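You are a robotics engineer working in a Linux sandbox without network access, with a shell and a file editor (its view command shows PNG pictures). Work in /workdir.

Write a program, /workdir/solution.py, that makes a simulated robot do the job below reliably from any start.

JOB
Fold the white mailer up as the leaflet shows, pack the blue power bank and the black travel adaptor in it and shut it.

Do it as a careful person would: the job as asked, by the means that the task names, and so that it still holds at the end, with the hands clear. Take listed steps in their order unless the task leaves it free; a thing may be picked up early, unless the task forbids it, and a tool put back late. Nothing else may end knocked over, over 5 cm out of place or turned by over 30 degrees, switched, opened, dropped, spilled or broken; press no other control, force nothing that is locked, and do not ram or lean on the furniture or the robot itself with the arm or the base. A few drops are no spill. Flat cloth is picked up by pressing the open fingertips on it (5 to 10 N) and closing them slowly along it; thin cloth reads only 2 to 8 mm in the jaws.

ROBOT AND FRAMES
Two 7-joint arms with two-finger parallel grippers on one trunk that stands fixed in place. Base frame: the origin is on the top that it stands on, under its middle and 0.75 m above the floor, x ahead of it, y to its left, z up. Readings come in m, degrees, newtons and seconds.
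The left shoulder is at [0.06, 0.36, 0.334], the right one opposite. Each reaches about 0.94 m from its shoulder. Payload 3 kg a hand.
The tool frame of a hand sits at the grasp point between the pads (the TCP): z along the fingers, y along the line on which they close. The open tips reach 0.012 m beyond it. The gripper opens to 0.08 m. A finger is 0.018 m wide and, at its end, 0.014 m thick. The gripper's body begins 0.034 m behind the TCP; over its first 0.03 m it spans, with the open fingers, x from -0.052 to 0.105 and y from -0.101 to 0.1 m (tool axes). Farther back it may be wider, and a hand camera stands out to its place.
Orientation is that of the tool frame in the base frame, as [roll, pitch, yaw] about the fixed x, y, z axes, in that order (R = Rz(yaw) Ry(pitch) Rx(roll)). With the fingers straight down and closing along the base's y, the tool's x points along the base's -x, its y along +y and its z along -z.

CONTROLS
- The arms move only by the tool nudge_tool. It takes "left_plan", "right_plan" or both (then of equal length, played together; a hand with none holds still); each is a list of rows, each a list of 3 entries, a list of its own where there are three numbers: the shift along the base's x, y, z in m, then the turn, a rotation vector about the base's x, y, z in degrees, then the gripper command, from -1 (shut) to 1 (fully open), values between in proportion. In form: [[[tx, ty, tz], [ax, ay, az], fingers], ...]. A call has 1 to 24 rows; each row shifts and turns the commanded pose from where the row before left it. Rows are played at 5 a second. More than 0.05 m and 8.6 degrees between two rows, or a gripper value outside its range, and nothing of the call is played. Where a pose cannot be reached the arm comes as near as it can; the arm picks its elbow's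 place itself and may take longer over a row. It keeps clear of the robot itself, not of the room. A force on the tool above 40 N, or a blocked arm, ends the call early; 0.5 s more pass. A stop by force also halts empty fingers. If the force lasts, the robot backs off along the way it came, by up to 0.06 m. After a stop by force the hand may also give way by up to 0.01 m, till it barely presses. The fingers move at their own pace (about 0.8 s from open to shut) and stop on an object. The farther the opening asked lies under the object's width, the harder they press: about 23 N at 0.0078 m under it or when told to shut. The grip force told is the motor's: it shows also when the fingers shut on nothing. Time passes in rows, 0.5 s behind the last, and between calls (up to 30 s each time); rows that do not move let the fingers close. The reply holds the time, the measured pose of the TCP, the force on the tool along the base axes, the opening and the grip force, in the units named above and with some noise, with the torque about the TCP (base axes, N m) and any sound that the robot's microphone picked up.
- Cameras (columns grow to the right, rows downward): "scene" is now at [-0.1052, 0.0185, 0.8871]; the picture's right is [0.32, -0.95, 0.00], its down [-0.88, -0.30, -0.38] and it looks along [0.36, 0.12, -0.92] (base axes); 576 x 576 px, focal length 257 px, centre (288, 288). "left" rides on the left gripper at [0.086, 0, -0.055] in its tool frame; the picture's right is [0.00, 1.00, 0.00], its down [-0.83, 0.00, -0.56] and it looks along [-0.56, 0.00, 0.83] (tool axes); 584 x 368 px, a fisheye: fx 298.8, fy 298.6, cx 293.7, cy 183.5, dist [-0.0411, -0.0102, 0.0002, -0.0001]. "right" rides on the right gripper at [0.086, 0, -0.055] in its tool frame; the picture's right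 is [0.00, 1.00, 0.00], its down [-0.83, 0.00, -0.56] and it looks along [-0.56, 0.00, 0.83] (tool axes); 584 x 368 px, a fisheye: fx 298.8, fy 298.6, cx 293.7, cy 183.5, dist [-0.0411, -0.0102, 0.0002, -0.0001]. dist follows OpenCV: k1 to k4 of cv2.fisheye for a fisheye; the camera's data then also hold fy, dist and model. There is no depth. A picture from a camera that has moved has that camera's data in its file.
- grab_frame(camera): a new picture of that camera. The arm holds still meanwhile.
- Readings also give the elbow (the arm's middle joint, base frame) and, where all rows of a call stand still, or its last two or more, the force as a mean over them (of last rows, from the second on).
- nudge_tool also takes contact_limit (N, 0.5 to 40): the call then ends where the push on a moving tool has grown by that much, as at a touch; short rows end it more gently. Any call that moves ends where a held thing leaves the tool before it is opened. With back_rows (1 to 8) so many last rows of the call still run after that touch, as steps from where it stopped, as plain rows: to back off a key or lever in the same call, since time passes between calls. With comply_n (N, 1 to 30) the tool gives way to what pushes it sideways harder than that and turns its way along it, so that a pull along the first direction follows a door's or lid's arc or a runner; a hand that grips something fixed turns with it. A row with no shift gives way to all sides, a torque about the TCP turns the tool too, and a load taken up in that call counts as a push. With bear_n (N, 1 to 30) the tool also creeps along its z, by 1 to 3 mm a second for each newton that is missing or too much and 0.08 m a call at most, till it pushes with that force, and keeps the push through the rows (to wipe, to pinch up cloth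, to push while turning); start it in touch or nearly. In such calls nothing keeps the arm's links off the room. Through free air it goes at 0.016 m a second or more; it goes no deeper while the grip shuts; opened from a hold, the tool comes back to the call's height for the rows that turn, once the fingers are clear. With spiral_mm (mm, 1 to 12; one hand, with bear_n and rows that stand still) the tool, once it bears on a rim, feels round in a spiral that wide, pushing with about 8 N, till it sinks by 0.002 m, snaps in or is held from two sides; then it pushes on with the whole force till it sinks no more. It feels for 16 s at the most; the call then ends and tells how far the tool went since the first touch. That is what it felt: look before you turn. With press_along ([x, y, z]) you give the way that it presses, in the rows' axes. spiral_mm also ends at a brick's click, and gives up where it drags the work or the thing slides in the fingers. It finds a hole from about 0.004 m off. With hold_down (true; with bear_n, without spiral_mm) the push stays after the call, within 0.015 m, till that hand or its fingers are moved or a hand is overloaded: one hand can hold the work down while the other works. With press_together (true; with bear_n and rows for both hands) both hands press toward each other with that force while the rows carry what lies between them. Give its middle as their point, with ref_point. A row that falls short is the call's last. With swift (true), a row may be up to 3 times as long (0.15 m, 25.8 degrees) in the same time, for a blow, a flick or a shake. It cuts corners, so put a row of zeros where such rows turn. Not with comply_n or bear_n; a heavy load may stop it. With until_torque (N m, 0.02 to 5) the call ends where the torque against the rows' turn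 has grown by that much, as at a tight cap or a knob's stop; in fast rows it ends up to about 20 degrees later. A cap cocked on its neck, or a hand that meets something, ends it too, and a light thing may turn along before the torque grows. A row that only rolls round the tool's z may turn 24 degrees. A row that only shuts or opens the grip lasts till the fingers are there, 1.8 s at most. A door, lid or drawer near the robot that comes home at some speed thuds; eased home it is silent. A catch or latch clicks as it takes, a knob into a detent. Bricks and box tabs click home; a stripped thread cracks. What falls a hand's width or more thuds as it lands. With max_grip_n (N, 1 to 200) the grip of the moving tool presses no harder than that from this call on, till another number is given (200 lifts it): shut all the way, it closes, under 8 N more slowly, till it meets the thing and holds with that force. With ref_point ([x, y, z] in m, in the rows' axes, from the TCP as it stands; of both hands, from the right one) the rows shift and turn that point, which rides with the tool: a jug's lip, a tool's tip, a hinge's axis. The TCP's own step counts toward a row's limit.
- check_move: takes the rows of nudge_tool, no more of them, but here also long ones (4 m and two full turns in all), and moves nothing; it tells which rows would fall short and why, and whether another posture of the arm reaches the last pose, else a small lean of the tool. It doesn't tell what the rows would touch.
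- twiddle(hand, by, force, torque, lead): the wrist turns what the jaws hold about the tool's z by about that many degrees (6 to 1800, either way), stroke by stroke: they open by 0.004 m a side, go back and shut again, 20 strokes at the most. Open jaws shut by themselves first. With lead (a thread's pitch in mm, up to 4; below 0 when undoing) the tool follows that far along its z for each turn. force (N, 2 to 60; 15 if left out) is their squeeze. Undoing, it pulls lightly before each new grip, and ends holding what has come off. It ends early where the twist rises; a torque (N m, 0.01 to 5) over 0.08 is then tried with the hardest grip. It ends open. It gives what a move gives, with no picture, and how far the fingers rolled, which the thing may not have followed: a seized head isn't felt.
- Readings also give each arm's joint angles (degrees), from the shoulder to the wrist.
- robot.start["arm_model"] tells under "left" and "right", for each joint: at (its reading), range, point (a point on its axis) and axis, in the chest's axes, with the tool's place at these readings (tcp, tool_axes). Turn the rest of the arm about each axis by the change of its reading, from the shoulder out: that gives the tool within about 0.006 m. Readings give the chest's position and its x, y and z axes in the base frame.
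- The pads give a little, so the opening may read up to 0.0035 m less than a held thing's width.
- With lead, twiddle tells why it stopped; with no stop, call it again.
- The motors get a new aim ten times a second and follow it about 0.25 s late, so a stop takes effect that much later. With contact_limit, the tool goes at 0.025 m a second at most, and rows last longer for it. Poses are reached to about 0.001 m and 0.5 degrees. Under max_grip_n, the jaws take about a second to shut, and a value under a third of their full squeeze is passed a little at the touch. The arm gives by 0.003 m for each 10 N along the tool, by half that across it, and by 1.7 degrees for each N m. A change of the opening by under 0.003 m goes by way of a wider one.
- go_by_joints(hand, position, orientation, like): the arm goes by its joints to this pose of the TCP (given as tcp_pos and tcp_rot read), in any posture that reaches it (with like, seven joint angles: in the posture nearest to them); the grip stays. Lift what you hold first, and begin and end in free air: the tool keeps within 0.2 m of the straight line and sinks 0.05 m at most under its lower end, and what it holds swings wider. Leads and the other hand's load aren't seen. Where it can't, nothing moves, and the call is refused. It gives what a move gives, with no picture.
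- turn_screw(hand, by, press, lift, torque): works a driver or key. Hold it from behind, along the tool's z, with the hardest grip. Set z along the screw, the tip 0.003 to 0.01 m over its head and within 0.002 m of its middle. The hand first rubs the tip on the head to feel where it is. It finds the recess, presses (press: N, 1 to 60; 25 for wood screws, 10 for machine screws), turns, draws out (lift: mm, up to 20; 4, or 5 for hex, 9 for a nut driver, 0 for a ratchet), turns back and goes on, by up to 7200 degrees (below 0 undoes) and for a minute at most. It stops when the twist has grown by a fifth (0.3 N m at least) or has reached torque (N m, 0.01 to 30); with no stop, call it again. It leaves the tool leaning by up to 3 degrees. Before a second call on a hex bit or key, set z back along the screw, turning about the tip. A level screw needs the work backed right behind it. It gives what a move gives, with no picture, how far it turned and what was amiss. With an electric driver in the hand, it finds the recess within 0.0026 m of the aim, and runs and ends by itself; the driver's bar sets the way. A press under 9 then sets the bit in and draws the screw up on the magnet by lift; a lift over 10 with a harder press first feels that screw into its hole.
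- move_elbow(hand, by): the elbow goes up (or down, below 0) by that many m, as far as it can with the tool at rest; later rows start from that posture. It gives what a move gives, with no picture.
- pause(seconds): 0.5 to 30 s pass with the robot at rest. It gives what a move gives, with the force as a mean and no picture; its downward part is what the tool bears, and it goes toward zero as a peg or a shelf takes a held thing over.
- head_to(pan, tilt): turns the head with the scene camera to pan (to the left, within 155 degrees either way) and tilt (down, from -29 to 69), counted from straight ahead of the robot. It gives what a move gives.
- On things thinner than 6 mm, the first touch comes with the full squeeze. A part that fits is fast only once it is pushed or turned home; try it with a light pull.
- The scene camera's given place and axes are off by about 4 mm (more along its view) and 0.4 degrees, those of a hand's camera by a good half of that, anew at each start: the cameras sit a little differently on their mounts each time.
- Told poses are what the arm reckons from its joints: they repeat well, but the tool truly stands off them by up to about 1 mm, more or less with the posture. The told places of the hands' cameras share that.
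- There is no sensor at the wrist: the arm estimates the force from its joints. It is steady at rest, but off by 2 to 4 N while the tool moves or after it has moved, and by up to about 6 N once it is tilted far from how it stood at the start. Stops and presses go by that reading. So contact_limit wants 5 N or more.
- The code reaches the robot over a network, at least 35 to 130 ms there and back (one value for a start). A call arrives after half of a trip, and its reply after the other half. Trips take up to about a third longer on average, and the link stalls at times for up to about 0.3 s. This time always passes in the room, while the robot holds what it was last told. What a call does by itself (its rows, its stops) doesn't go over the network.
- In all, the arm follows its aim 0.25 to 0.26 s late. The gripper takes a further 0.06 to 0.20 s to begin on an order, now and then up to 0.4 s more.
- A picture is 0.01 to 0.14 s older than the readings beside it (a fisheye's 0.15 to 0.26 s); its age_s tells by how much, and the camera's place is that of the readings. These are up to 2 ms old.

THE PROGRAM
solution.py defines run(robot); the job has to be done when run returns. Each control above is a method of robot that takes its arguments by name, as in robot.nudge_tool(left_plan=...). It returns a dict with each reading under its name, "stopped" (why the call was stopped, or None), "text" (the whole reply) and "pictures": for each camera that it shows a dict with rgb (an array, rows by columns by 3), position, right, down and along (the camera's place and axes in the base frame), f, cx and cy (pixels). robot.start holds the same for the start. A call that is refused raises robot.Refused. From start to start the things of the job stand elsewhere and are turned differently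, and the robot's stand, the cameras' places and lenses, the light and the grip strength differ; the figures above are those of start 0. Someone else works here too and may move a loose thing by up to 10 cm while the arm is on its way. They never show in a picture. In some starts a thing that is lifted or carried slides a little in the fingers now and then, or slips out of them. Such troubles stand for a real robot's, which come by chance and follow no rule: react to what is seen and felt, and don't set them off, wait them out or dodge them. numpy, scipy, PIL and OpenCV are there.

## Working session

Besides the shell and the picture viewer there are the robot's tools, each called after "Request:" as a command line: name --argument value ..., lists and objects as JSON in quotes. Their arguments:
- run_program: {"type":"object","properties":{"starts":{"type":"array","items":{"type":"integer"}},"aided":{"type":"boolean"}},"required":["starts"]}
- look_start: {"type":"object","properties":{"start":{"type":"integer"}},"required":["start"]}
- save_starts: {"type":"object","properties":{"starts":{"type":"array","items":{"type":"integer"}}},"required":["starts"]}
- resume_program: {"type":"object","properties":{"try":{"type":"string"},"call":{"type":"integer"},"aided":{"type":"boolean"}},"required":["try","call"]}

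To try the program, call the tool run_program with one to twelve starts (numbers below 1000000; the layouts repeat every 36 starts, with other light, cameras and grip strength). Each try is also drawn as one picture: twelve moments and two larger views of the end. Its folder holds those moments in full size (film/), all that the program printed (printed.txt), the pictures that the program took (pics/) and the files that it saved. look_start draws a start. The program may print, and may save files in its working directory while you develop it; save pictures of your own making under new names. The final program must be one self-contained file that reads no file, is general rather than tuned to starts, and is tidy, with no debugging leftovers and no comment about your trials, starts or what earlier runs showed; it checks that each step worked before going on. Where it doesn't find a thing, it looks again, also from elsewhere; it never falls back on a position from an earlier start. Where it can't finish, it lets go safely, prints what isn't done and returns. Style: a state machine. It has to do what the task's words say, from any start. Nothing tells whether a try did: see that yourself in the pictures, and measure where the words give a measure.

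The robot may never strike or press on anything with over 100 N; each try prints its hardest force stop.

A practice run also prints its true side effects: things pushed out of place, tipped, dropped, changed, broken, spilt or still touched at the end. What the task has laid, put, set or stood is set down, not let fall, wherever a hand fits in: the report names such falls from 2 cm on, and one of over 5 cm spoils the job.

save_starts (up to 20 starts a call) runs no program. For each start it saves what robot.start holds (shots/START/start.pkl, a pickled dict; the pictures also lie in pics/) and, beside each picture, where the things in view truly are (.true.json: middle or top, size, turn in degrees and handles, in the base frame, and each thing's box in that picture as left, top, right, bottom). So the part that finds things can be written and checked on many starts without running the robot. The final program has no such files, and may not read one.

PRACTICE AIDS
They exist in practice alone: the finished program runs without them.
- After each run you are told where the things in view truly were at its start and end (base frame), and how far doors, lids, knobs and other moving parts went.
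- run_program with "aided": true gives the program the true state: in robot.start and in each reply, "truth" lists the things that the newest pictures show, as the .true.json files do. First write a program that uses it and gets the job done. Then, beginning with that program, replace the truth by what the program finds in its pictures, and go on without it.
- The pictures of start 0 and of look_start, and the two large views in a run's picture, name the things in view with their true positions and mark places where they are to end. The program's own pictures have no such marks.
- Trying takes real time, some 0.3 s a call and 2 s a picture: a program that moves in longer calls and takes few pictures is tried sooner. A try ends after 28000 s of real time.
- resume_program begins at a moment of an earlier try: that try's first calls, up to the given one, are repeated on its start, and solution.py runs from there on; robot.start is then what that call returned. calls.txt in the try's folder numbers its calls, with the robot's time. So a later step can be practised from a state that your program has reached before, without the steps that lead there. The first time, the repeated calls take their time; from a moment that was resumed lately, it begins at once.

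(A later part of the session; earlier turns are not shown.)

Request:
run_program --starts '[78,80,83,85,86,87,89,90,92,94,95,97]' --aided true

```text
start 78: the program ran to its end; ended at 1158 s after 682 calls; force stops 2, the hardest at 40 N; side effects: none; picture: runs/077_start78/film.png
truly, at the start (base frame, m): white mailer middle [0.25, 0.211, 0.002], turned 69.0 degrees; blue power bank middle [0.153, -0.164, 0.011], turned 3.0 degrees; white mailer inside top [0.247, 0.213, 0.003], turned 69.0 degrees; black travel adaptor middle [0.227, 0.604, 0.013], turned -125.0 degrees; white mailer left front ear middle [0.298, 0.067, 0.002], turned to -0.0 degrees (shut 90.0, open 0.0); white mailer front wall middle [0.342, 0.176, 0.002], turned to 0.0 degrees (shut 90.0, open 0.0); white mailer right inner wall middle [0.325, 0.406, 0.002], turned to 0.0 degrees (shut 90.0, open 0.0); white mailer right wall top middle [0.311, 0.37, 0.002], turned to 0.0 degrees (shut 90.0, open 0.0); white mailer right front ear middle [0.383, 0.286, 0.002], turned to -0.0 degrees (shut 90.0, open 0.0); white mailer right outer wall middle [0.297, 0.333, 0.002], turned to 0.0 degrees (shut 90.0, open 0.0); white mailer left outer wall middle [0.204, 0.09, 0.002], turned to 0.0 degrees (shut 90.0, open 0.0); white mailer left wall top middle [0.189, 0.053, 0.002], turned to 0.0 degrees (shut 90.0, open 0.0); white mailer right back ear middle [0.202, 0.356, 0.002], turned to 0.0 degrees (shut 90.0, open 0.0); white mailer left inner wall middle [0.175, 0.016, 0.002], turned to 0.0 degrees (shut 90.0, open 0.0); white mailer right lid wing middle [0.108, 0.383, 0.002], turned to 0.0 degrees (shut 90.0, open 0.0); white mailer left back ear middle [0.118,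 0.136, 0.002], turned to 0.0 degrees (shut 90.0, open 0.0)
truly, at the end (base frame, m): white mailer middle [0.272, -0.001, 0.002], turned -90.0 degrees; white mailer right wall top middle [0.272, -0.092, 0.075], turned to 80.7 degrees (shut 90.0, open 0.0); white mailer left wall top middle [0.273, 0.089, 0.075], turned to 79.8 degrees (shut 90.0, open 0.0); white mailer left back ear middle [0.307, 0.089, 0.037], turned to 89.6 degrees (shut 90.0, open 0.0); white mailer right outer wall middle [0.272, -0.095, 0.038], turned to 89.7 degrees (shut 90.0, open 0.0); white mailer left outer wall middle [0.273, 0.092, 0.038], turned to 89.7 degrees (shut 90.0, open 0.0); white mailer right lid wing middle [0.275, -0.084, 0.045], turned to 89.2 degrees (shut 90.0, open 0.0); white mailer right inner wall middle [0.272, -0.088, 0.04], turned to 98.7 degrees (shut 90.0, open 0.0); white mailer left inner wall middle [0.273, 0.085, 0.04], turned to 99.6 degrees (shut 90.0, open 0.0); white mailer back wall middle [0.334, -0.002, 0.038], turned to 89.8 degrees (shut 90.0, open 0.0); white mailer lid middle [0.274, -0.001, 0.072], turned to 92.4 degrees (shut 90.0, open 0.0)
truly, parts that move: white mailer left front ear turns from 90 (shut) to 0 (open) degrees: -0 at the start, -12.1 to 146.9 on the way, 89.6 at the end; white mailer front wall turns from 90 (shut) to 0 (open) degrees: 0 at the start, 0 to 139.7 on the way, 89.7 at the end; white mailer right inner wall turns from 90 (shut) to 0 (open) degrees: 0 at the start, -0.6 to 105.6 on the way, 98.7 at the end; white mailer right wall top turns from 90 (shut) to 0 (open) degrees: 0 at the start, -0.5 to 99.7 on the way, 80.7 at the end; white mailer right front ear turns from 90 (shut) to 0 (open) degrees: -0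 at the start, -9.7 to 147.3 on the way, 89.6 at the end; white mailer right outer wall turns from 90 (shut) to 0 (open) degrees: 0 at the start, -0.3 to 90.3 on the way, 89.7 at the end; white mailer left outer wall turns from 90 (shut) to 0 (open) degrees: 0 at the start, -0.2 to 90.3 on the way, 89.7 at the end; white mailer left wall top turns from 90 (shut) to 0 (open) degrees: 0 at the start, 0 to 99.4 on the way, 79.8 at the end
Done.

start 80: the program ran to its end; ended at 1507 s after 902 calls; force stops 21, the hardest at 47 N; side effects: none; picture: runs/077_start80/film.png
truly, at the start (base frame, m): white mailer middle [0.254, 0.166, 0.002], turned 76.0 degrees; blue power bank middle [0.243, -0.155, 0.011], turned 89.0 degrees; white mailer inside top [0.251, 0.167, 0.003], turned 76.0 degrees; black travel adaptor middle [0.203, 0.623, 0.013], turned -36.0 degrees; folded teal t-shirt middle [-0.005, 0.798, 0.031], turned 91.0 degrees; folded teal t-shirt middle [-0.013, 0.793, 0.01], turned 89.0 degrees; white mailer front wall middle [0.349, 0.143, 0.002], turned to 0.0 degrees (shut 90.0, open 0.0); white mailer right front ear middle [0.377, 0.257, 0.002], turned to -0.0 degrees (shut 90.0, open 0.0); white mailer left front ear middle [0.32, 0.029, 0.002], turned to -0.0 degrees (shut 90.0, open 0.0); white mailer right outer wall middle [0.286, 0.293, 0.002], turned to 0.0 degrees (shut 90.0, open 0.0)
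truly, at the end (base frame, m): white mailer middle [0.293, 0.075, 0.002], turned -90.0 degrees; blue power bank middle [0.282, 0.78, 0.011], turned -28.0 degrees; white mailer inside top [0.297, 0.075, 0.003], turned -90.0 degrees; white mailer left lid wing middle [0.454, 0.158, 0.074], turned to 87.1 degrees (shut 90.0, open 0.0); white mailer left back ear middle [0.347, 0.173, 0.045], turned to 72.9 degrees (shut 90.0, open 0.0); white mailer left inner wall middle [0.293, 0.284, 0.002], turned to -0.2 degrees (shut 90.0, open 0.0); white mailer left wall top middle [0.293, 0.245, 0.002], turned to 0.3 degrees (shut 90.0, open 0.0); white mailer left outer wall middle [0.293, 0.205, 0.002], turned to 0.0 degrees (shut 90.0, open 0.0); white mailer left front ear middle [0.252, 0.17, 0.041], turned to 79.2 degrees (shut 90.0, open 0.0); white mailer lid middle [0.445, 0.075, 0.048], turned to -80.4 degrees (shut 90.0, open 0.0); white mailer back wall middle [0.371, 0.075, 0.034], turned to 62.5 degrees (shut 90.0, open 0.0); white mailer tuck flap middle [0.527, 0.075, 0.051], turned to 59.0 degrees (shut 90.0, open 0.0); white mailer right wall top middle [0.292, -0.064, 0.061], turned to 47.8 degrees (shut 90.0, open 0.0); white mailer right inner wall middle [0.293, -0.03, 0.077], turned to 62.0 degrees (shut 90.0, open 0.0); white mailer right lid wing middle [0.453, -0.009, 0.074], turned to 86.3 degrees (shut 90.0, open 0.0); white mailer front wall middle [0.224, 0.075, 0.037], turned to 79.2 degrees (shut 90.0, open 0.0)
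truly, parts that move: white mailer front wall turns from 90 (shut) to 0 (open) degrees: 0 at the start, 0 to 139.1 on the way, 79.2 at the end; white mailer right front ear turns from 90 (shut) to 0 (open) degrees: -0 at the start, -8.4 to 148.4 on the way, 86 at the end; white mailer left front ear turns from 90 (shut) to 0 (open) degrees: -0 at the start, -10.4 to 145.6 on the way, 79.2 at the end; white mailer right outer wall turns from 90 (shut) to 0 (open) degrees: 0 at the start, -0.1 to 90.3 on the way, 50.6 at the end; white mailer right inner wall turns from 90 (shut) to 0 (open) degrees: 0 at the start, -0.4 to 110.9 on the way, 62 at the end; white mailer right wall top turns from 90 (shut) to 0 (open) degrees: 0 at the start, -0.8 to 99.5 on the way, 47.8 at the end; white mailer right back ear turns from 90 (shut) to 0 (open) degrees: 0 at the start, -2.7 to 152.1 on the way, 87.3 at the end; white mailer left inner wall turns from 90 (shut) to 0 (open) degrees: 0 at the start, -0.2 to 0 on the way, -0.2 at the end
While making room: the blue power bank lies elsewhere now.
While locking the right side: a move was stopped or fell short.
While locking the right side: a move was stopped or fell short.
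While locking the right side: a move was stopped or fell short.
While locking the right side: a move was stopped or fell short.
While locking the right side: a move was stopped or fell short.
While locking the right side: a move was stopped or fell short.
Not done: locking the right side, locking the left side, packing the power bank and the adaptor, shutting the lid.

start 83: the program ran to its end; ended at 589 s after 496 calls; force stops 0; side effects: none; picture: runs/077_start83/film.png
truly, at the start (base frame, m): white mailer middle [0.24, 0.335, 0.002], turned 79.0 degrees; blue power bank middle [0.258, -0.105, 0.011], turned 96.0 degrees; white mailer inside top [0.236, 0.336, 0.003], turned 79.0 degrees; black travel adaptor middle [0.16, 0.671, 0.013], turned -21.0 degrees; folded teal t-shirt middle [-0.005, 0.898, 0.031], turned 91.0 degrees; folded teal t-shirt middle [-0.013, 0.893, 0.01], turned 89.0 degrees; white mailer left front ear middle [0.312, 0.201, 0.002], turned to -0.0 degrees (shut 90.0, open 0.0); white mailer right lid wing middle [0.07, 0.48, 0.002], turned to 0.0 degrees (shut 90.0, open 0.0)
truly, at the end (base frame, m): white mailer middle [0.24, 0.335, 0.002], turned 79.0 degrees; blue power bank middle [0.258, -0.105, 0.011], turned 96.0 degrees; white mailer inside top [0.236, 0.336, 0.003], turned 79.0 degrees; black travel adaptor middle [0.16, 0.671, 0.013], turned -21.0 degrees; white mailer front wall middle [0.336, 0.316, 0.002], turned to 0.0 degrees (shut 90.0, open 0.0); white mailer right front ear middle [0.358, 0.432, 0.002], turned to -0.0 degrees (shut 90.0, open 0.0); white mailer right outer wall middle [0.265, 0.462, 0.002], turned to 0.0 degrees (shut 90.0, open 0.0); white mailer left front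 ear middle [0.312, 0.201, 0.002], turned to -0.0 degrees (shut 90.0, open 0.0); white mailer right wall top middle [0.273, 0.502, 0.002], turned to 0.0 degrees (shut 90.0, open 0.0); white mailer right inner wall middle [0.28, 0.54, 0.002], turned to 0.0 degrees (shut 90.0, open 0.0); white mailer left outer wall middle [0.215, 0.207, 0.002], turned to 0.0 degrees (shut 90.0, open 0.0); white mailer right back ear middle [0.168, 0.469, 0.002], turned to 0.0 degrees (shut 90.0, open 0.0); white mailer back wall middle [0.144, 0.354, 0.002], turned to -0.0 degrees (shut 90.0, open 0.0); white mailer left wall top middle [0.207, 0.168, 0.002], turned to 0.0 degrees (shut 90.0, open 0.0); white mailer left inner wall middle [0.2, 0.13, 0.002], turned to 0.0 degrees (shut 90.0, open 0.0); white mailer left back ear middle [0.122, 0.238, 0.002], turned to 0.0 degrees (shut 90.0, open 0.0)
truly, parts that move: white mailer left front ear turns from 90 (shut) to 0 (open) degrees: -0 at the start, -0 to -0 on the way, -0 at the end; white mailer right lid wing turns from 90 (shut) to 0 (open) degrees: 0 at the start, 0 to 0 on the way, 0 at the end; white mailer right front ear turns from 90 (shut) to 0 (open) degrees: -0 at the start, -0 to -0 on the way, -0 at the end; white mailer right outer wall turns from 90 (shut) to 0 (open) degrees: 0 at the start, 0 to 0 on the way, 0 at the end; white mailer right wall top turns from 90 (shut) to 0 (open) degrees: 0 at the start, 0 to 0 on the way, 0 at the end; white mailer front wall turns from 90 (shut) to 0 (open) degrees: 0 at the start, 0 to 0 on the way, 0 at the end; white mailer right inner wall turns from 90 (shut) to 0 (open) degrees: 0 at the start, 0 to 0 on the way, 0 at the end; white mailer right back ear turns from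 90 (shut) to 0 (open) degrees: 0 at the start, 0 to 0 on the way, 0 at the end
While making room: the blue power bank is not to be seen.
While making room: the blue power bank is not where it was.
While making room: the blue power bank is not to be seen.
While making room: the blue power bank is not where it was.
While making room: the blue power bank is not to be seen.
While making room: the blue power bank is not to be seen.
While making room: the blue power bank is not to be seen.
While making room: the blue power bank is not to be seen.
While making room: the blue power bank is not to be seen.
While making room: the blue power bank is not to be seen.
While making room: the blue power bank is not to be seen.
While making room: the blue power bank is not to be seen.
Not done: making room, laying the blank out, creasing the tuck flap, folding the lid's wings, folding the back wall, folding the front wall, turning the left ears in, turning the right ears in, locking the right side, locking the left side, packing the power bank and the adaptor, shutting the lid.

start 85: the program ran to its end; ended at 1219 s after 700 calls; force stops 2, the hardest at 40 N; side effects: none; picture: runs/077_start85/film.png
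truly, at the start (base frame, m): white mailer middle [0.22, 0.296, 0.002], turned 79.0 degrees; blue power bank middle [0.17, -0.203, 0.011], turned -56.0 degrees; white mailer inside top [0.216, 0.296, 0.003], turned 79.0 degrees; black travel adaptor middle [0.232, 0.601, 0.013], turned 162.0 degrees; folded teal t-shirt middle [-0.005, 0.798, 0.031], turned 91.0 degrees; folded teal t-shirt middle [-0.013, 0.793, 0.01], turned 89.0 degrees; white mailer right inner wall middle [0.259, 0.501, 0.002], turned to 0.0 degrees (shut 90.0, open 0.0); white mailer right lid wing middle [0.049, 0.439, 0.002], turned to 0.0 degrees (shut 90.0, open 0.0); white mailer right back ear middle [0.147, 0.429, 0.002], turned to 0.0 degrees (shut 90.0, open 0.0); white mailer right wall top middle [0.252, 0.462, 0.002], turned to 0.0 degrees (shut 90.0, open 0.0)
truly, at the end (base frame, m): white mailer middle [0.271, -0.002, 0.002], turned -90.0 degrees; white mailer right wall top middle [0.271, -0.093, 0.075], turned to 80.9 degrees (shut 90.0, open 0.0); white mailer left wall top middle [0.271, 0.088, 0.075], turned to 80.8 degrees (shut 90.0, open 0.0); white mailer left back ear middle [0.305, 0.088, 0.037], turned to 89.6 degrees (shut 90.0, open 0.0); white mailer right outer wall middle [0.271, -0.096, 0.038], turned to 89.7 degrees (shut 90.0, open 0.0); white mailer right lid wing middle [0.274, -0.085, 0.045], turned to 89.2 degrees (shut 90.0, open 0.0); white mailer left outer wall middle [0.271, 0.091, 0.038], turned to 89.7 degrees (shut 90.0, open 0.0); white mailer right inner wall middle [0.271, -0.089, 0.04], turned to 98.4 degrees (shut 90.0, open 0.0); white mailer left inner wall middle [0.271, 0.084, 0.04], turned to 98.6 degrees (shut 90.0, open 0.0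); white mailer back wall middle [0.333, -0.002, 0.038], turned to 89.8 degrees (shut 90.0, open 0.0); white mailer lid middle [0.273, -0.002, 0.072], turned to 92.4 degrees (shut 90.0, open 0.0)
truly, parts that move: white mailer right inner wall turns from 90 (shut) to 0 (open) degrees: 0 at the start, -0.2 to 105.8 on the way, 98.4 at the end; white mailer right lid wing turns from 90 (shut) to 0 (open) degrees: 0 at the start, 0 to 154.4 on the way, 89.2 at the end; white mailer right back ear turns from 90 (shut) to 0 (open) degrees: 0 at the start, -1 to 153.1 on the way, 89.6 at the end; white mailer right wall top turns from 90 (shut) to 0 (open) degrees: 0 at the start, -0.2 to 99.5 on the way, 80.9 at the end; white mailer right front ear turns from 90 (shut) to 0 (open) degrees: -0 at the start, -8.5 to 147.8 on the way, 89.6 at the end; white mailer right outer wall turns from 90 (shut) to 0 (open) degrees: 0 at the start, -0.2 to 90.3 on the way, 89.7 at the end; white mailer front wall turns from 90 (shut) to 0 (open) degrees: 0 at the start, 0 to 139.2 on the way, 90.1 at the end; white mailer left front ear turns from 90 (shut) to 0 (open) degrees: -0 at the start, -8.5 to 146.7 on the way, 89.6 at the end
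While packing the power bank and the adaptor: the black travel adaptor is not where it was.
Done.

start 86: the program ran to its end; ended at 1248 s after 754 calls; force stops 5, the hardest at 40 N; side effects: none; picture: runs/077_start86/film.png
truly, at the start (base frame, m): white mailer middle [0.238, 0.278, 0.002], turned 62.0 degrees; blue power bank middle [0.252, -0.154, 0.011], turned -15.0 degrees; white mailer inside top [0.235, 0.28, 0.003], turned 62.0 degrees; black travel adaptor middle [0.144, 0.596, 0.013], turned 153.0 degrees; folded teal t-shirt middle [-0.004, 0.798, 0.031], turned 91.0 degrees; folded teal t-shirt middle [-0.013, 0.793, 0.01], turned 89.0 degrees; white mailer front wall middle [0.324, 0.232, 0.002], turned to 0.0 degrees (shut 90.0, open 0.0); white mailer right lid wing middle [0.118, 0.466, 0.002], turned to 0.0 degrees (shut 90.0, open 0.0); white mailer left front ear middle [0.268, 0.128, 0.002], turned to -0.0 degrees (shut 90.0, open 0.0); white mailer right front ear middle [0.379, 0.336, 0.002], turned to -0.0 degrees (shut 90.0, open 0.0)
truly, at the end (base frame, m): white mailer middle [0.275, -0.001, 0.002], turned -90.0 degrees; white mailer right wall top middle [0.274, -0.091, 0.075], turned to 85.8 degrees (shut 90.0, open 0.0); white mailer left wall top middle [0.275, 0.089, 0.075], turned to 86.7 degrees (shut 90.0, open 0.0); white mailer left back ear middle [0.309, 0.089, 0.036], turned to 89.6 degrees (shut 90.0, open 0.0); white mailer right outer wall middle [0.274, -0.094, 0.038], turned to 89.6 degrees (shut 90.0, open 0.0); white mailer left outer wall middle [0.276, 0.093, 0.038], turned to 89.6 degrees (shut 90.0, open 0.0); white mailer right lid wing middle [0.276, -0.083, 0.045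], turned to 89.2 degrees (shut 90.0, open 0.0); white mailer right inner wall middle [0.274, -0.087, 0.039], turned to 93.6 degrees (shut 90.0, open 0.0); white mailer left inner wall middle [0.275, 0.086, 0.039], turned to 92.7 degrees (shut 90.0, open 0.0); white mailer back wall middle [0.336, -0.001, 0.038], turned to 90.6 degrees (shut 90.0, open 0.0); white mailer lid middle [0.276, -0.001, 0.072], turned to 91.6 degrees (shut 90.0, open 0.0)
truly, parts that move: white mailer front wall turns from 90 (shut) to 0 (open) degrees: 0 at the start, 0 to 139.6 on the way, 89.6 at the end; white mailer right lid wing turns from 90 (shut) to 0 (open) degrees: 0 at the start, 0 to 154 on the way, 89.2 at the end; white mailer left front ear turns from 90 (shut) to 0 (open) degrees: -0 at the start, -9.4 to 146.9 on the way, 89.6 at the end; white mailer right front ear turns from 90 (shut) to 0 (open) degrees: -0 at the start, -9.4 to 147.2 on the way, 89.6 at the end; white mailer right inner wall turns from 90 (shut) to 0 (open) degrees: 0 at the start, -0.3 to 108.9 on the way, 93.6 at the end; white mailer right wall top turns from 90 (shut) to 0 (open) degrees: 0 at the start, -0.3 to 99.3 on the way, 85.8 at the end; white mailer right outer wall turns from 90 (shut) to 0 (open) degrees: 0 at the start, -0.2 to 90.3 on the way, 89.6 at the end; white mailer right back ear turns from 90 (shut) to 0 (open) degrees: 0 at the start, -0.2 to 153.1 on the way, 89.6 at the end
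While packing the power bank and the adaptor: a finger came down on the black travel adaptor.
While packing the power bank and the adaptor: the black travel adaptor lies elsewhere now.
Done.

start 87: the program ran to its end; ended at 1241 s after 712 calls; force stops 4, the hardest at 40 N; side effects: none; picture: runs/077_start87/film.png
truly, at the start (base frame, m): white mailer middle [0.235, 0.278, 0.002], turned 92.0 degrees; blue power bank middle [0.256, -0.159, 0.011], turned 86.0 degrees; white mailer inside top [0.231, 0.278, 0.003], turned 92.0 degrees; black travel adaptor middle [0.257, 0.616, 0.013], turned -52.0 degrees; white mailer right front ear middle [0.329, 0.398, 0.002], turned to -0.0 degrees (shut 90.0, open 0.0); white mailer left front ear middle [0.335, 0.163, 0.002], turned to -0.0 degrees (shut 90.0, open 0.0); white mailer right inner wall middle [0.229, 0.487, 0.002], turned to 0.0 degrees (shut 90.0, open 0.0); white mailer right wall top middle [0.23, 0.448, 0.002], turned to 0.0 degrees (shut 90.0, open 0.0); white mailer right outer wall middle [0.232, 0.408, 0.002], turned to 0.0 degrees (shut 90.0, open 0.0); white mailer left inner wall middle [0.241, 0.069, 0.002], turned to 0.0 degrees (shut 90.0, open 0.0); white mailer left wall top middle [0.24, 0.108, 0.002], turned to 0.0 degrees (shut 90.0, open 0.0); white mailer front wall middle [0.333, 0.28, 0.002], turned to 0.0 degrees (shut 90.0, open 0.0); white mailer left outer wall middle [0.239, 0.148, 0.002], turned to 0.0 degrees (shut 90.0, open 0.0); white mailer right back ear middle [0.135, 0.393, 0.002], turned to 0.0 degrees (shut 90.0, open 0.0); white mailer left back ear middle [0.142, 0.158, 0.002], turned to 0.0 degrees (shut 90.0, open 0.0); white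 mailer back wall middle [0.137, 0.275, 0.002], turned to -0.0 degrees (shut 90.0, open 0.0)
truly, at the end (base frame, m): white mailer middle [0.273, -0.002, 0.002], turned -90.0 degrees; white mailer right wall top middle [0.272, -0.092, 0.075], turned to 81.7 degrees (shut 90.0, open 0.0); white mailer left wall top middle [0.273, 0.089, 0.075], turned to 80.6 degrees (shut 90.0, open 0.0); white mailer left back ear middle [0.307, 0.088, 0.037], turned to 89.6 degrees (shut 90.0, open 0.0); white mailer right outer wall middle [0.272, -0.095, 0.038], turned to 89.7 degrees (shut 90.0, open 0.0); white mailer left outer wall middle [0.273, 0.092, 0.038], turned to 89.7 degrees (shut 90.0, open 0.0); white mailer right lid wing middle [0.275, -0.084, 0.045], turned to 89.2 degrees (shut 90.0, open 0.0); white mailer right inner wall middle [0.272, -0.088, 0.04], turned to 97.6 degrees (shut 90.0, open 0.0); white mailer left inner wall middle [0.273, 0.085, 0.04], turned to 98.7 degrees (shut 90.0, open 0.0); white mailer back wall middle [0.334, -0.002, 0.038], turned to 90.2 degrees (shut 90.0, open 0.0); white mailer lid middle [0.274, -0.002, 0.072], turned to 92.0 degrees (shut 90.0, open 0.0)
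truly, parts that move: white mailer right front ear turns from 90 (shut) to 0 (open) degrees: -0 at the start, -9.8 to 146.4 on the way, 89.6 at the end; white mailer left front ear turns from 90 (shut) to 0 (open) degrees: -0 at the start, -9.8 to 147.4 on the way, 89.6 at the end; white mailer right inner wall turns from 90 (shut) to 0 (open) degrees: 0 at the start, -1.1 to 98.9 on the way, 97.6 at the end; white mailer right wall top turns from 90 (shut) to 0 (open) degrees: 0 at the start, -0.9 to 99.7 on the way, 81.7 at the end; white mailer right outer wall turns from 90 (shut) to 0 (open) degrees: 0 at the start, -0.1 to 90.3 on the way, 89.7 at the end; white mailer left inner wall turns from 90 (shut) to 0 (open) degrees: 0 at the start, 0 to 110.1 on the way, 98.7 at the end; white mailer left wall top turns from 90 (shut) to 0 (open) degrees: 0 at the start, 0 to 99.2 on the way, 80.6 at the end; white mailer front wall turns from 90 (shut) to 0 (open) degrees: 0 at the start, -0.2 to 139.8 on the way, 90.1 at the end
Done.

start 89: the program ran to its end; ended at 1212 s after 756 calls; force stops 4, the hardest at 48 N; side effects: none; picture: runs/077_start89/film.png
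truly, at the start (base frame, m): white mailer middle [0.185, 0.176, 0.002], turned 80.0 degrees; blue power bank middle [0.2, -0.174, 0.011], turned 21.0 degrees; white mailer inside top [0.181, 0.177, 0.003], turned 80.0 degrees; black travel adaptor middle [0.27, 0.541, 0.013], turned -163.0 degrees; white mailer right inner wall middle [0.22, 0.382, 0.002], turned to 0.0 degrees (shut 90.0, open 0.0); white mailer right front ear middle [0.3, 0.276, 0.002], turned to -0.0 degrees (shut 90.0, open 0.0); white mailer front wall middle [0.281, 0.16, 0.002], turned to 0.0 degrees (shut 90.0, open 0.0); white mailer right wall top middle [0.213, 0.344, 0.002], turned to 0.0 degrees (shut 90.0, open 0.0); white mailer left front ear middle [0.26, 0.044, 0.002], turned to -0.0 degrees (shut 90.0, open 0.0); white mailer right outer wall middle [0.206, 0.305, 0.002], turned to 0.0 degrees (shut 90.0, open 0.0)
truly, at the end (base frame, m): white mailer middle [0.664, 0.171, -0.656], turned -80.0 degrees; white mailer inside top [0.66, 0.17, -0.656], turned -80.0 degrees; black travel adaptor middle [0.27, 0.541, 0.013], turned -163.0 degrees
truly, parts that move: white mailer right inner wall turns from 90 (shut) to 0 (open) degrees: 0 at the start, -0.1 to 103.4 on the way, 59.7 at the end; white mailer right front ear turns from 90 (shut) to 0 (open) degrees: -0 at the start, -9.6 to 147.1 on the way, 85 at the end; white mailer front wall turns from 90 (shut) to 0 (open) degrees: 0 at the start, -0.3 to 139.7 on the way, 64.6 at the end; white mailer right wall top turns from 90 (shut) to 0 (open) degrees: 0 at the start, -0.1 to 99.1 on the way, 52.4 at the end; white mailer left front ear turns from 90 (shut) to 0 (open) degrees: -0 at the start, -11.4 to 147.4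 on the way, 73.1 at the end; white mailer right outer wall turns from 90 (shut) to 0 (open) degrees: 0 at the start, -0.4 to 90.4 on the way, 48.9 at the end; white mailer left inner wall turns from 90 (shut) to 0 (open) degrees: 0 at the start, -0.1 to 0 on the way, -0.1 at the end; white mailer left wall top turns from 90 (shut) to 0 (open) degrees: 0 at the start, 0 to 1 on the way, 0.5 at the end
While locking the right side: a move was stopped or fell short.
While locking the right side: the mailer is not to be made out.
While locking the right side: the mailer is not to be made out.
While locking the right side: the mailer is not to be made out.
While locking the right side: the mailer is not to be made out.
While locking the right side: the mailer is not to be made out.
While locking the right side: the mailer is not to be made out.
While locking the right side: the mailer is not to be made out.
While locking the right side: the mailer is not to be made out.
While locking the right side: the mailer is not to be made out.
While locking the right side: the mailer is not to be made out.
Not done: locking the right side, locking the left side, packing the power bank and the adaptor, shutting the lid.

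start 90: the program ran to its end; ended at 1155 s after 678 calls; force stops 6, the hardest at 50 N; side effects: none; picture: runs/077_start90/film.png
truly, at the start (base frame, m): white mailer middle [0.086, 0.193, 0.002], turned -156.0 degrees; blue power bank middle [0.163, -0.201, 0.011], turned 173.0 degrees; white mailer inside top [0.088, 0.189, 0.003], turned -156.0 degrees; black travel adaptor middle [0.242, 0.538, 0.013], turned -151.0 degrees; folded teal t-shirt middle [-0.054, 0.748, 0.031], turned 91.0 degrees; folded teal t-shirt middle [-0.063, 0.743, 0.01], turned 89.0 degrees
truly, at the end (base frame, m): white mailer middle [0.268, -0.002, 0.002], turned -90.0 degrees; white mailer right wall top middle [0.267, -0.092, 0.075], turned to 80.6 degrees (shut 90.0, open 0.0); white mailer left wall top middle [0.268, 0.088, 0.075], turned to 81.2 degrees (shut 90.0, open 0.0); white mailer right back ear middle [0.303, -0.092, 0.038], turned to 89.5 degrees (shut 90.0, open 0.0); white mailer left back ear middle [0.304, 0.088, 0.038], turned to 89.5 degrees (shut 90.0, open 0.0); white mailer right outer wall middle [0.267, -0.095, 0.038], turned to 89.7 degrees (shut 90.0, open 0.0); white mailer right lid wing middle [0.273, -0.084, 0.045], turned to 89.2 degrees (shut 90.0, open 0.0); white mailer left outer wall middle [0.268, 0.092, 0.038], turned to 89.7 degrees (shut 90.0, open 0.0); white mailer right inner wall middle [0.267, -0.088, 0.04], turned to 98.7 degrees (shut 90.0, open 0.0); white mailer left inner wall middle [0.268, 0.085, 0.04], turned to 98.2 degrees (shut 90.0, open 0.0); white mailer back wall middle [0.331, -0.002, 0.038], turned to 87.6 degrees (shut 90.0, open 0.0); white mailer lid middle [0.273, -0.002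, 0.072], turned to 94.6 degrees (shut 90.0, open 0.0)
truly, parts that move: white mailer left inner wall turns from 90 (shut) to 0 (open) degrees: 0 at the start, -0.1 to 107.5 on the way, 98.2 at the end; white mailer left wall top turns from 90 (shut) to 0 (open) degrees: 0 at the start, 0 to 99.2 on the way, 81.2 at the end; white mailer left front ear turns from 90 (shut) to 0 (open) degrees: -0 at the start, -9.3 to 147.1 on the way, 89.6 at the end; white mailer left outer wall turns from 90 (shut) to 0 (open) degrees: 0 at the start, -0.1 to 90.3 on the way, 89.7 at the end; white mailer tuck flap turns from 90 (shut) to 0 (open) degrees: -0 at the start, -0.1 to 113.9 on the way, 84.8 at the end; white mailer left lid wing turns from 90 (shut) to 0 (open) degrees: 0 at the start, 0 to 153 on the way, 89.2 at the end; white mailer lid turns from 90 (shut) to 0 (open) degrees: -0 at the start, -136.7 to 94.6 on the way, 94.6 at the end; white mailer left back ear turns from 90 (shut) to 0 (open) degrees: 0 at the start, -4.2 to 152.9 on the way, 89.5 at the end
While packing the power bank and the adaptor: a move was stopped or fell short.
Done.

start 92: the program ran to its end; ended at 1150 s after 661 calls; force stops 3, the hardest at 40 N; side effects: none; picture: runs/077_start92/film.png
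truly, at the start (base frame, m): white mailer middle [0.221, 0.158, 0.002], turned 76.0 degrees; blue power bank middle [0.149, -0.167, 0.011], turned -109.0 degrees; white mailer inside top [0.217, 0.159, 0.003], turned 76.0 degrees; black travel adaptor middle [0.257, 0.581, 0.013], turned -4.0 degrees; white mailer right inner wall middle [0.272, 0.361, 0.002], turned to 0.0 degrees (shut 90.0, open 0.0); white mailer front wall middle [0.315, 0.135, 0.002], turned to 0.0 degrees (shut 90.0, open 0.0); white mailer right wall top middle [0.262, 0.323, 0.002], turned to 0.0 degrees (shut 90.0, open 0.0); white mailer right front ear middle [0.343, 0.249, 0.002], turned to -0.0 degrees (shut 90.0, open 0.0); white mailer left front ear middle [0.286, 0.021, 0.002], turned to -0.0 degrees (shut 90.0, open 0.0); white mailer right outer wall middle [0.252, 0.284, 0.002], turned to 0.0 degrees (shut 90.0, open 0.0); white mailer right back ear middle [0.156, 0.296, 0.002], turned to 0.0 degrees (shut 90.0, open 0.0)
truly, at the end (base frame, m): white mailer middle [0.269, 0.0, 0.002], turned -90.0 degrees; white mailer left wall top middle [0.269, 0.09, 0.075], turned to 80.6 degrees (shut 90.0, open 0.0); white mailer right wall top middle [0.268, -0.09, 0.075], turned to 80.8 degrees (shut 90.0, open 0.0); white mailer left back ear middle [0.304, 0.09, 0.037], turned to 89.6 degrees (shut 90.0, open 0.0); white mailer left outer wall middle [0.269, 0.094, 0.038], turned to 89.7 degrees (shut 90.0, open 0.0); white mailer right outer wall middle [0.268, -0.093, 0.038], turned to 89.7 degrees (shut 90.0, open 0.0); white mailer right lid wing middle [0.272, -0.082, 0.045], turned to 89.2 degrees (shut 90.0, open 0.0); white mailer left inner wall middle [0.269,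 0.086, 0.04], turned to 98.7 degrees (shut 90.0, open 0.0); white mailer right inner wall middle [0.268, -0.086, 0.04], turned to 98.6 degrees (shut 90.0, open 0.0); white mailer back wall middle [0.331, 0.0, 0.038], turned to 88.9 degrees (shut 90.0, open 0.0); white mailer lid middle [0.272, 0.0, 0.072], turned to 93.3 degrees (shut 90.0, open 0.0)
truly, parts that move: white mailer right inner wall turns from 90 (shut) to 0 (open) degrees: 0 at the start, -1 to 104.3 on the way, 98.6 at the end; white mailer front wall turns from 90 (shut) to 0 (open) degrees: 0 at the start, -0.2 to 139.6 on the way, 89.5 at the end; white mailer right wall top turns from 90 (shut) to 0 (open) degrees: 0 at the start, -1 to 99.7 on the way, 80.8 at the end; white mailer right front ear turns from 90 (shut) to 0 (open) degrees: -0 at the start, -9.4 to 147.5 on the way, 89.6 at the end; white mailer left front ear turns from 90 (shut) to 0 (open) degrees: -0 at the start, -9.4 to 146.5 on the way, 89.6 at the end; white mailer right outer wall turns from 90 (shut) to 0 (open) degrees: 0 at the start, -0.1 to 90.3 on the way, 89.7 at the end; white mailer right back ear turns from 90 (shut) to 0 (open) degrees: 0 at the start, -1.6 to 153.3 on the way, 89.5 at the end; white mailer left inner wall turns from 90 (shut) to 0 (open) degrees: 0 at the start, 0 to 102.9 on the way, 98.7 at the end
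Done.

start 94: the program ran to its end; ended at 1244 s after 721 calls; force stops 5, the hardest at 40 N; side effects: none; picture: runs/077_start94/film.png
truly, at the start (base frame, m): white mailer middle [0.242, 0.196, 0.002], turned 77.0 degrees; blue power bank middle [0.147, -0.154, 0.011], turned -170.0 degrees; white mailer inside top [0.238, 0.197, 0.003], turned 77.0 degrees; black travel adaptor middle [0.325, 0.618, 0.013], turned -64.0 degrees; white mailer right inner wall middle [0.29, 0.4, 0.002], turned to 0.0 degrees (shut 90.0, open 0.0); white mailer right wall top middle [0.281, 0.361, 0.002], turned to 0.0 degrees (shut 90.0, open 0.0); white mailer right front ear middle [0.363, 0.288, 0.002], turned to -0.0 degrees (shut 90.0, open 0.0); white mailer right outer wall middle [0.272, 0.323, 0.002], turned to 0.0 degrees (shut 90.0, open 0.0); white mailer front wall middle [0.337, 0.173, 0.002], turned to 0.0 degrees (shut 90.0, open 0.0); white mailer left front ear middle [0.309, 0.059, 0.002], turned to -0.0 degrees (shut 90.0, open 0.0); white mailer right back ear middle [0.175, 0.333, 0.002], turned to 0.0 degrees (shut 90.0, open 0.0); white mailer left outer wall middle [0.212, 0.07, 0.002], turned to 0.0 degrees (shut 90.0, open 0.0); white mailer left wall top middle [0.203, 0.031, 0.002], turned to 0.0 degrees (shut 90.0, open 0.0)
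truly, at the end (base frame, m): white mailer middle [0.27, -0.002, 0.002], turned -91.0 degrees; white mailer right wall top middle [0.268, -0.092, 0.075], turned to 82.9 degrees (shut 90.0, open 0.0); white mailer left wall top middle [0.271, 0.088, 0.075], turned to 80.8 degrees (shut 90.0, open 0.0); white mailer left back ear middle [0.305, 0.088, 0.037], turned to 89.6 degrees (shut 90.0, open 0.0); white mailer right outer wall middle [0.268, -0.096, 0.038], turned to 89.7 degrees (shut 90.0, open 0.0); white mailer left outer wall middle [0.271, 0.091, 0.038], turned to 89.7 degrees (shut 90.0, open 0.0); white mailer right lid wing middle [0.272, -0.084, 0.045], turned to 89.2 degrees (shut 90.0, open 0.0); white mailer right inner wall middle [0.268, -0.088, 0.039], turned to 96.5 degrees (shut 90.0, open 0.0); white mailer left inner wall middle [0.271, 0.084, 0.04], turned to 98.6 degrees (shut 90.0, open 0.0); white mailer back wall middle [0.332, -0.003, 0.038], turned to 89.2 degrees (shut 90.0, open 0.0); white mailer lid middle [0.272, -0.002, 0.072], turned to 93.0 degrees (shut 90.0, open 0.0)
truly, parts that move: white mailer right inner wall turns from 90 (shut) to 0 (open) degrees: 0 at the start, -1.9 to 109.8 on the way, 96.5 at the end; white mailer right wall top turns from 90 (shut) to 0 (open) degrees: 0 at the start, -1.7 to 99.6 on the way, 82.9 at the end; white mailer right front ear turns from 90 (shut) to 0 (open) degrees: -0 at the start, -9.8 to 145.7 on the way, 89.6 at the end; white mailer right outer wall turns from 90 (shut) to 0 (open) degrees: 0 at the start, -0.1 to 90.3 on the way, 89.7 at the end; white mailer front wall turns from 90 (shut) to 0 (open) degrees: 0 at the start, -0.1 to 139.8 on the way, 89.7 at the end;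 white mailer left front ear turns from 90 (shut) to 0 (open) degrees: -0 at the start, -9.8 to 147.7 on the way, 89.6 at the end; white mailer right back ear turns from 90 (shut) to 0 (open) degrees: 0 at the start, -2 to 153.6 on the way, 89.6 at the end; white mailer left outer wall turns from 90 (shut) to 0 (open) degrees: 0 at the start, -0.1 to 90.3 on the way, 89.7 at the end
While packing the power bank and the adaptor: the black travel adaptor slipped out of the fingers.
Done.

start 95: the program ran to its end; ended at 1209 s after 694 calls; force stops 3, the hardest at 40 N; side effects: none; picture: runs/077_start95/film.png
truly, at the start (base frame, m): white mailer middle [0.234, 0.242, 0.002], turned 88.0 degrees; blue power bank middle [0.152, -0.035, 0.011], turned 89.0 degrees; white mailer inside top [0.231, 0.242, 0.003], turned 88.0 degrees; black travel adaptor middle [0.185, 0.716, 0.013], turned -84.0 degrees; folded teal t-shirt middle [-0.005, 0.898, 0.031], turned 91.0 degrees; folded teal t-shirt middle [-0.013, 0.893, 0.01], turned 89.0 degrees
truly, at the end (base frame, m): white mailer middle [0.268, -0.002, 0.002], turned -91.0 degrees; white mailer right wall top middle [0.267, -0.092, 0.075], turned to 81.0 degrees (shut 90.0, open 0.0); white mailer left wall top middle [0.269, 0.088, 0.075], turned to 83.7 degrees (shut 90.0, open 0.0); white mailer left back ear middle [0.303, 0.088, 0.037], turned to 89.6 degrees (shut 90.0, open 0.0); white mailer right outer wall middle [0.266, -0.095, 0.038], turned to 89.7 degrees (shut 90.0, open 0.0); white mailer left outer wall middle [0.269, 0.092, 0.038], turned to 89.7 degrees (shut 90.0, open 0.0); white mailer right lid wing middle [0.269, -0.084, 0.045], turned to 89.2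 degrees (shut 90.0, open 0.0); white mailer right inner wall middle [0.267, -0.088, 0.04], turned to 98.4 degrees (shut 90.0, open 0.0); white mailer left inner wall middle [0.269, 0.085, 0.039], turned to 95.7 degrees (shut 90.0, open 0.0); white mailer back wall middle [0.329, -0.003, 0.038], turned to 90.4 degrees (shut 90.0, open 0.0); white mailer lid middle [0.269, -0.002, 0.072], turned to 91.8 degrees (shut 90.0, open 0.0)
truly, parts that move: white mailer right front ear turns from 90 (shut) to 0 (open) degrees: -0 at the start, -8.1 to 147.2 on the way, 89.6 at the end; white mailer right inner wall turns from 90 (shut) to 0 (open) degrees: 0 at the start, -0.2 to 105.8 on the way, 98.4 at the end; white mailer right wall top turns from 90 (shut) to 0 (open) degrees: 0 at the start, -0.1 to 99.4 on the way, 81 at the end; white mailer right outer wall turns from 90 (shut) to 0 (open) degrees: 0 at the start, -0.1 to 90.3 on the way, 89.7 at the end; white mailer front wall turns from 90 (shut) to 0 (open) degrees: 0 at the start, -0.1 to 139 on the way, 89.9 at the end; white mailer right back ear turns from 90 (shut) to 0 (open) degrees: 0 at the start, -1.3 to 153.2 on the way, 89.6 at the end; white mailer left inner wall turns from 90 (shut) to 0 (open) degrees: 0 at the start, 0 to 109.5 on the way, 95.7 at the end; white mailer left wall top turns from 90 (shut) to 0 (open) degrees: 0 at the start, 0 to 99.1 on the way, 83.7 at the end
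Done.

start 97: the program ran to its end; ended at 1139 s after 657 calls; force stops 3, the hardest at 40 N; side effects: none; picture: runs/077_start97/film.png
truly, at the start (base frame, m): white mailer middle [0.226, 0.045, 0.002], turned 112.0 degrees; blue power bank middle [0.256, -0.374, 0.011], turned -80.0 degrees; white mailer inside top [0.222, 0.044, 0.003], turned 112.0 degrees; black travel adaptor middle [0.262, 0.403, 0.013], turned 166.0 degrees; white mailer left front ear middle [0.359, -0.029, 0.002], turned to -0.0 degrees (shut 90.0, open 0.0); white mailer left inner wall middle [0.303, -0.149, 0.002], turned to 0.0 degrees (shut 90.0, open 0.0); white mailer right front ear middle [0.272, 0.19, 0.002], turned to -0.0 degrees (shut 90.0, open 0.0); white mailer left wall top middle [0.288, -0.113, 0.002], turned to 0.0 degrees (shut 90.0, open 0.0); white mailer front wall middle [0.317, 0.081, 0.002], turned to 0.0 degrees (shut 90.0, open 0.0); white mailer left outer wall middle [0.273, -0.076, 0.002], turned to 0.0 degrees (shut 90.0, open 0.0)
truly, at the end (base frame, m): white mailer middle [0.271, -0.002, 0.002], turned -90.0 degrees; white mailer right wall top middle [0.271, -0.092, 0.075], turned to 81.3 degrees (shut 90.0, open 0.0); white mailer left wall top middle [0.272, 0.088, 0.075], turned to 80.6 degrees (shut 90.0, open 0.0); white mailer right back ear middle [0.306, -0.092, 0.038], turned to 89.5 degrees (shut 90.0, open 0.0); white mailer left back ear middle [0.307, 0.088, 0.038], turned to 89.5 degrees (shut 90.0, open 0.0); white mailer right outer wall middle [0.271, -0.095, 0.038], turned to 89.7 degrees (shut 90.0, open 0.0); white mailer right lid wing middle [0.276, -0.084, 0.045], turned to 89.2 degrees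 (shut 90.0, open 0.0); white mailer left outer wall middle [0.272, 0.092, 0.038], turned to 89.7 degrees (shut 90.0, open 0.0); white mailer right inner wall middle [0.271, -0.088, 0.04], turned to 98.0 degrees (shut 90.0, open 0.0); white mailer left inner wall middle [0.272, 0.085, 0.04], turned to 98.7 degrees (shut 90.0, open 0.0); white mailer lid middle [0.276, -0.002, 0.072], turned to 94.4 degrees (shut 90.0, open 0.0); white mailer back wall middle [0.334, -0.002, 0.038], turned to 87.8 degrees (shut 90.0, open 0.0)
truly, parts that move: white mailer left front ear turns from 90 (shut) to 0 (open) degrees: -0 at the start, -12.3 to 147.5 on the way, 89.6 at the end; white mailer left inner wall turns from 90 (shut) to 0 (open) degrees: 0 at the start, -0.6 to 101.9 on the way, 98.7 at the end; white mailer right front ear turns from 90 (shut) to 0 (open) degrees: -0 at the start, -8.6 to 147.5 on the way, 89.6 at the end; white mailer left wall top turns from 90 (shut) to 0 (open) degrees: 0 at the start, -0.5 to 99.4 on the way, 80.6 at the end; white mailer front wall turns from 90 (shut) to 0 (open) degrees: 0 at the start, 0 to 139.2 on the way, 89.4 at the end; white mailer left outer wall turns from 90 (shut) to 0 (open) degrees: 0 at the start, -0.1 to 90.3 on the way, 89.7 at the end; white mailer left back ear turns from 90 (shut) to 0 (open) degrees: 0 at the start, -1.1 to 153.7 on the way, 89.5 at the end; white mailer left lid wing turns from 90 (shut) to 0 (open) degrees: 0 at the start, -0.2 to 151.8 on the way, 89.2 at the end
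Done.
```

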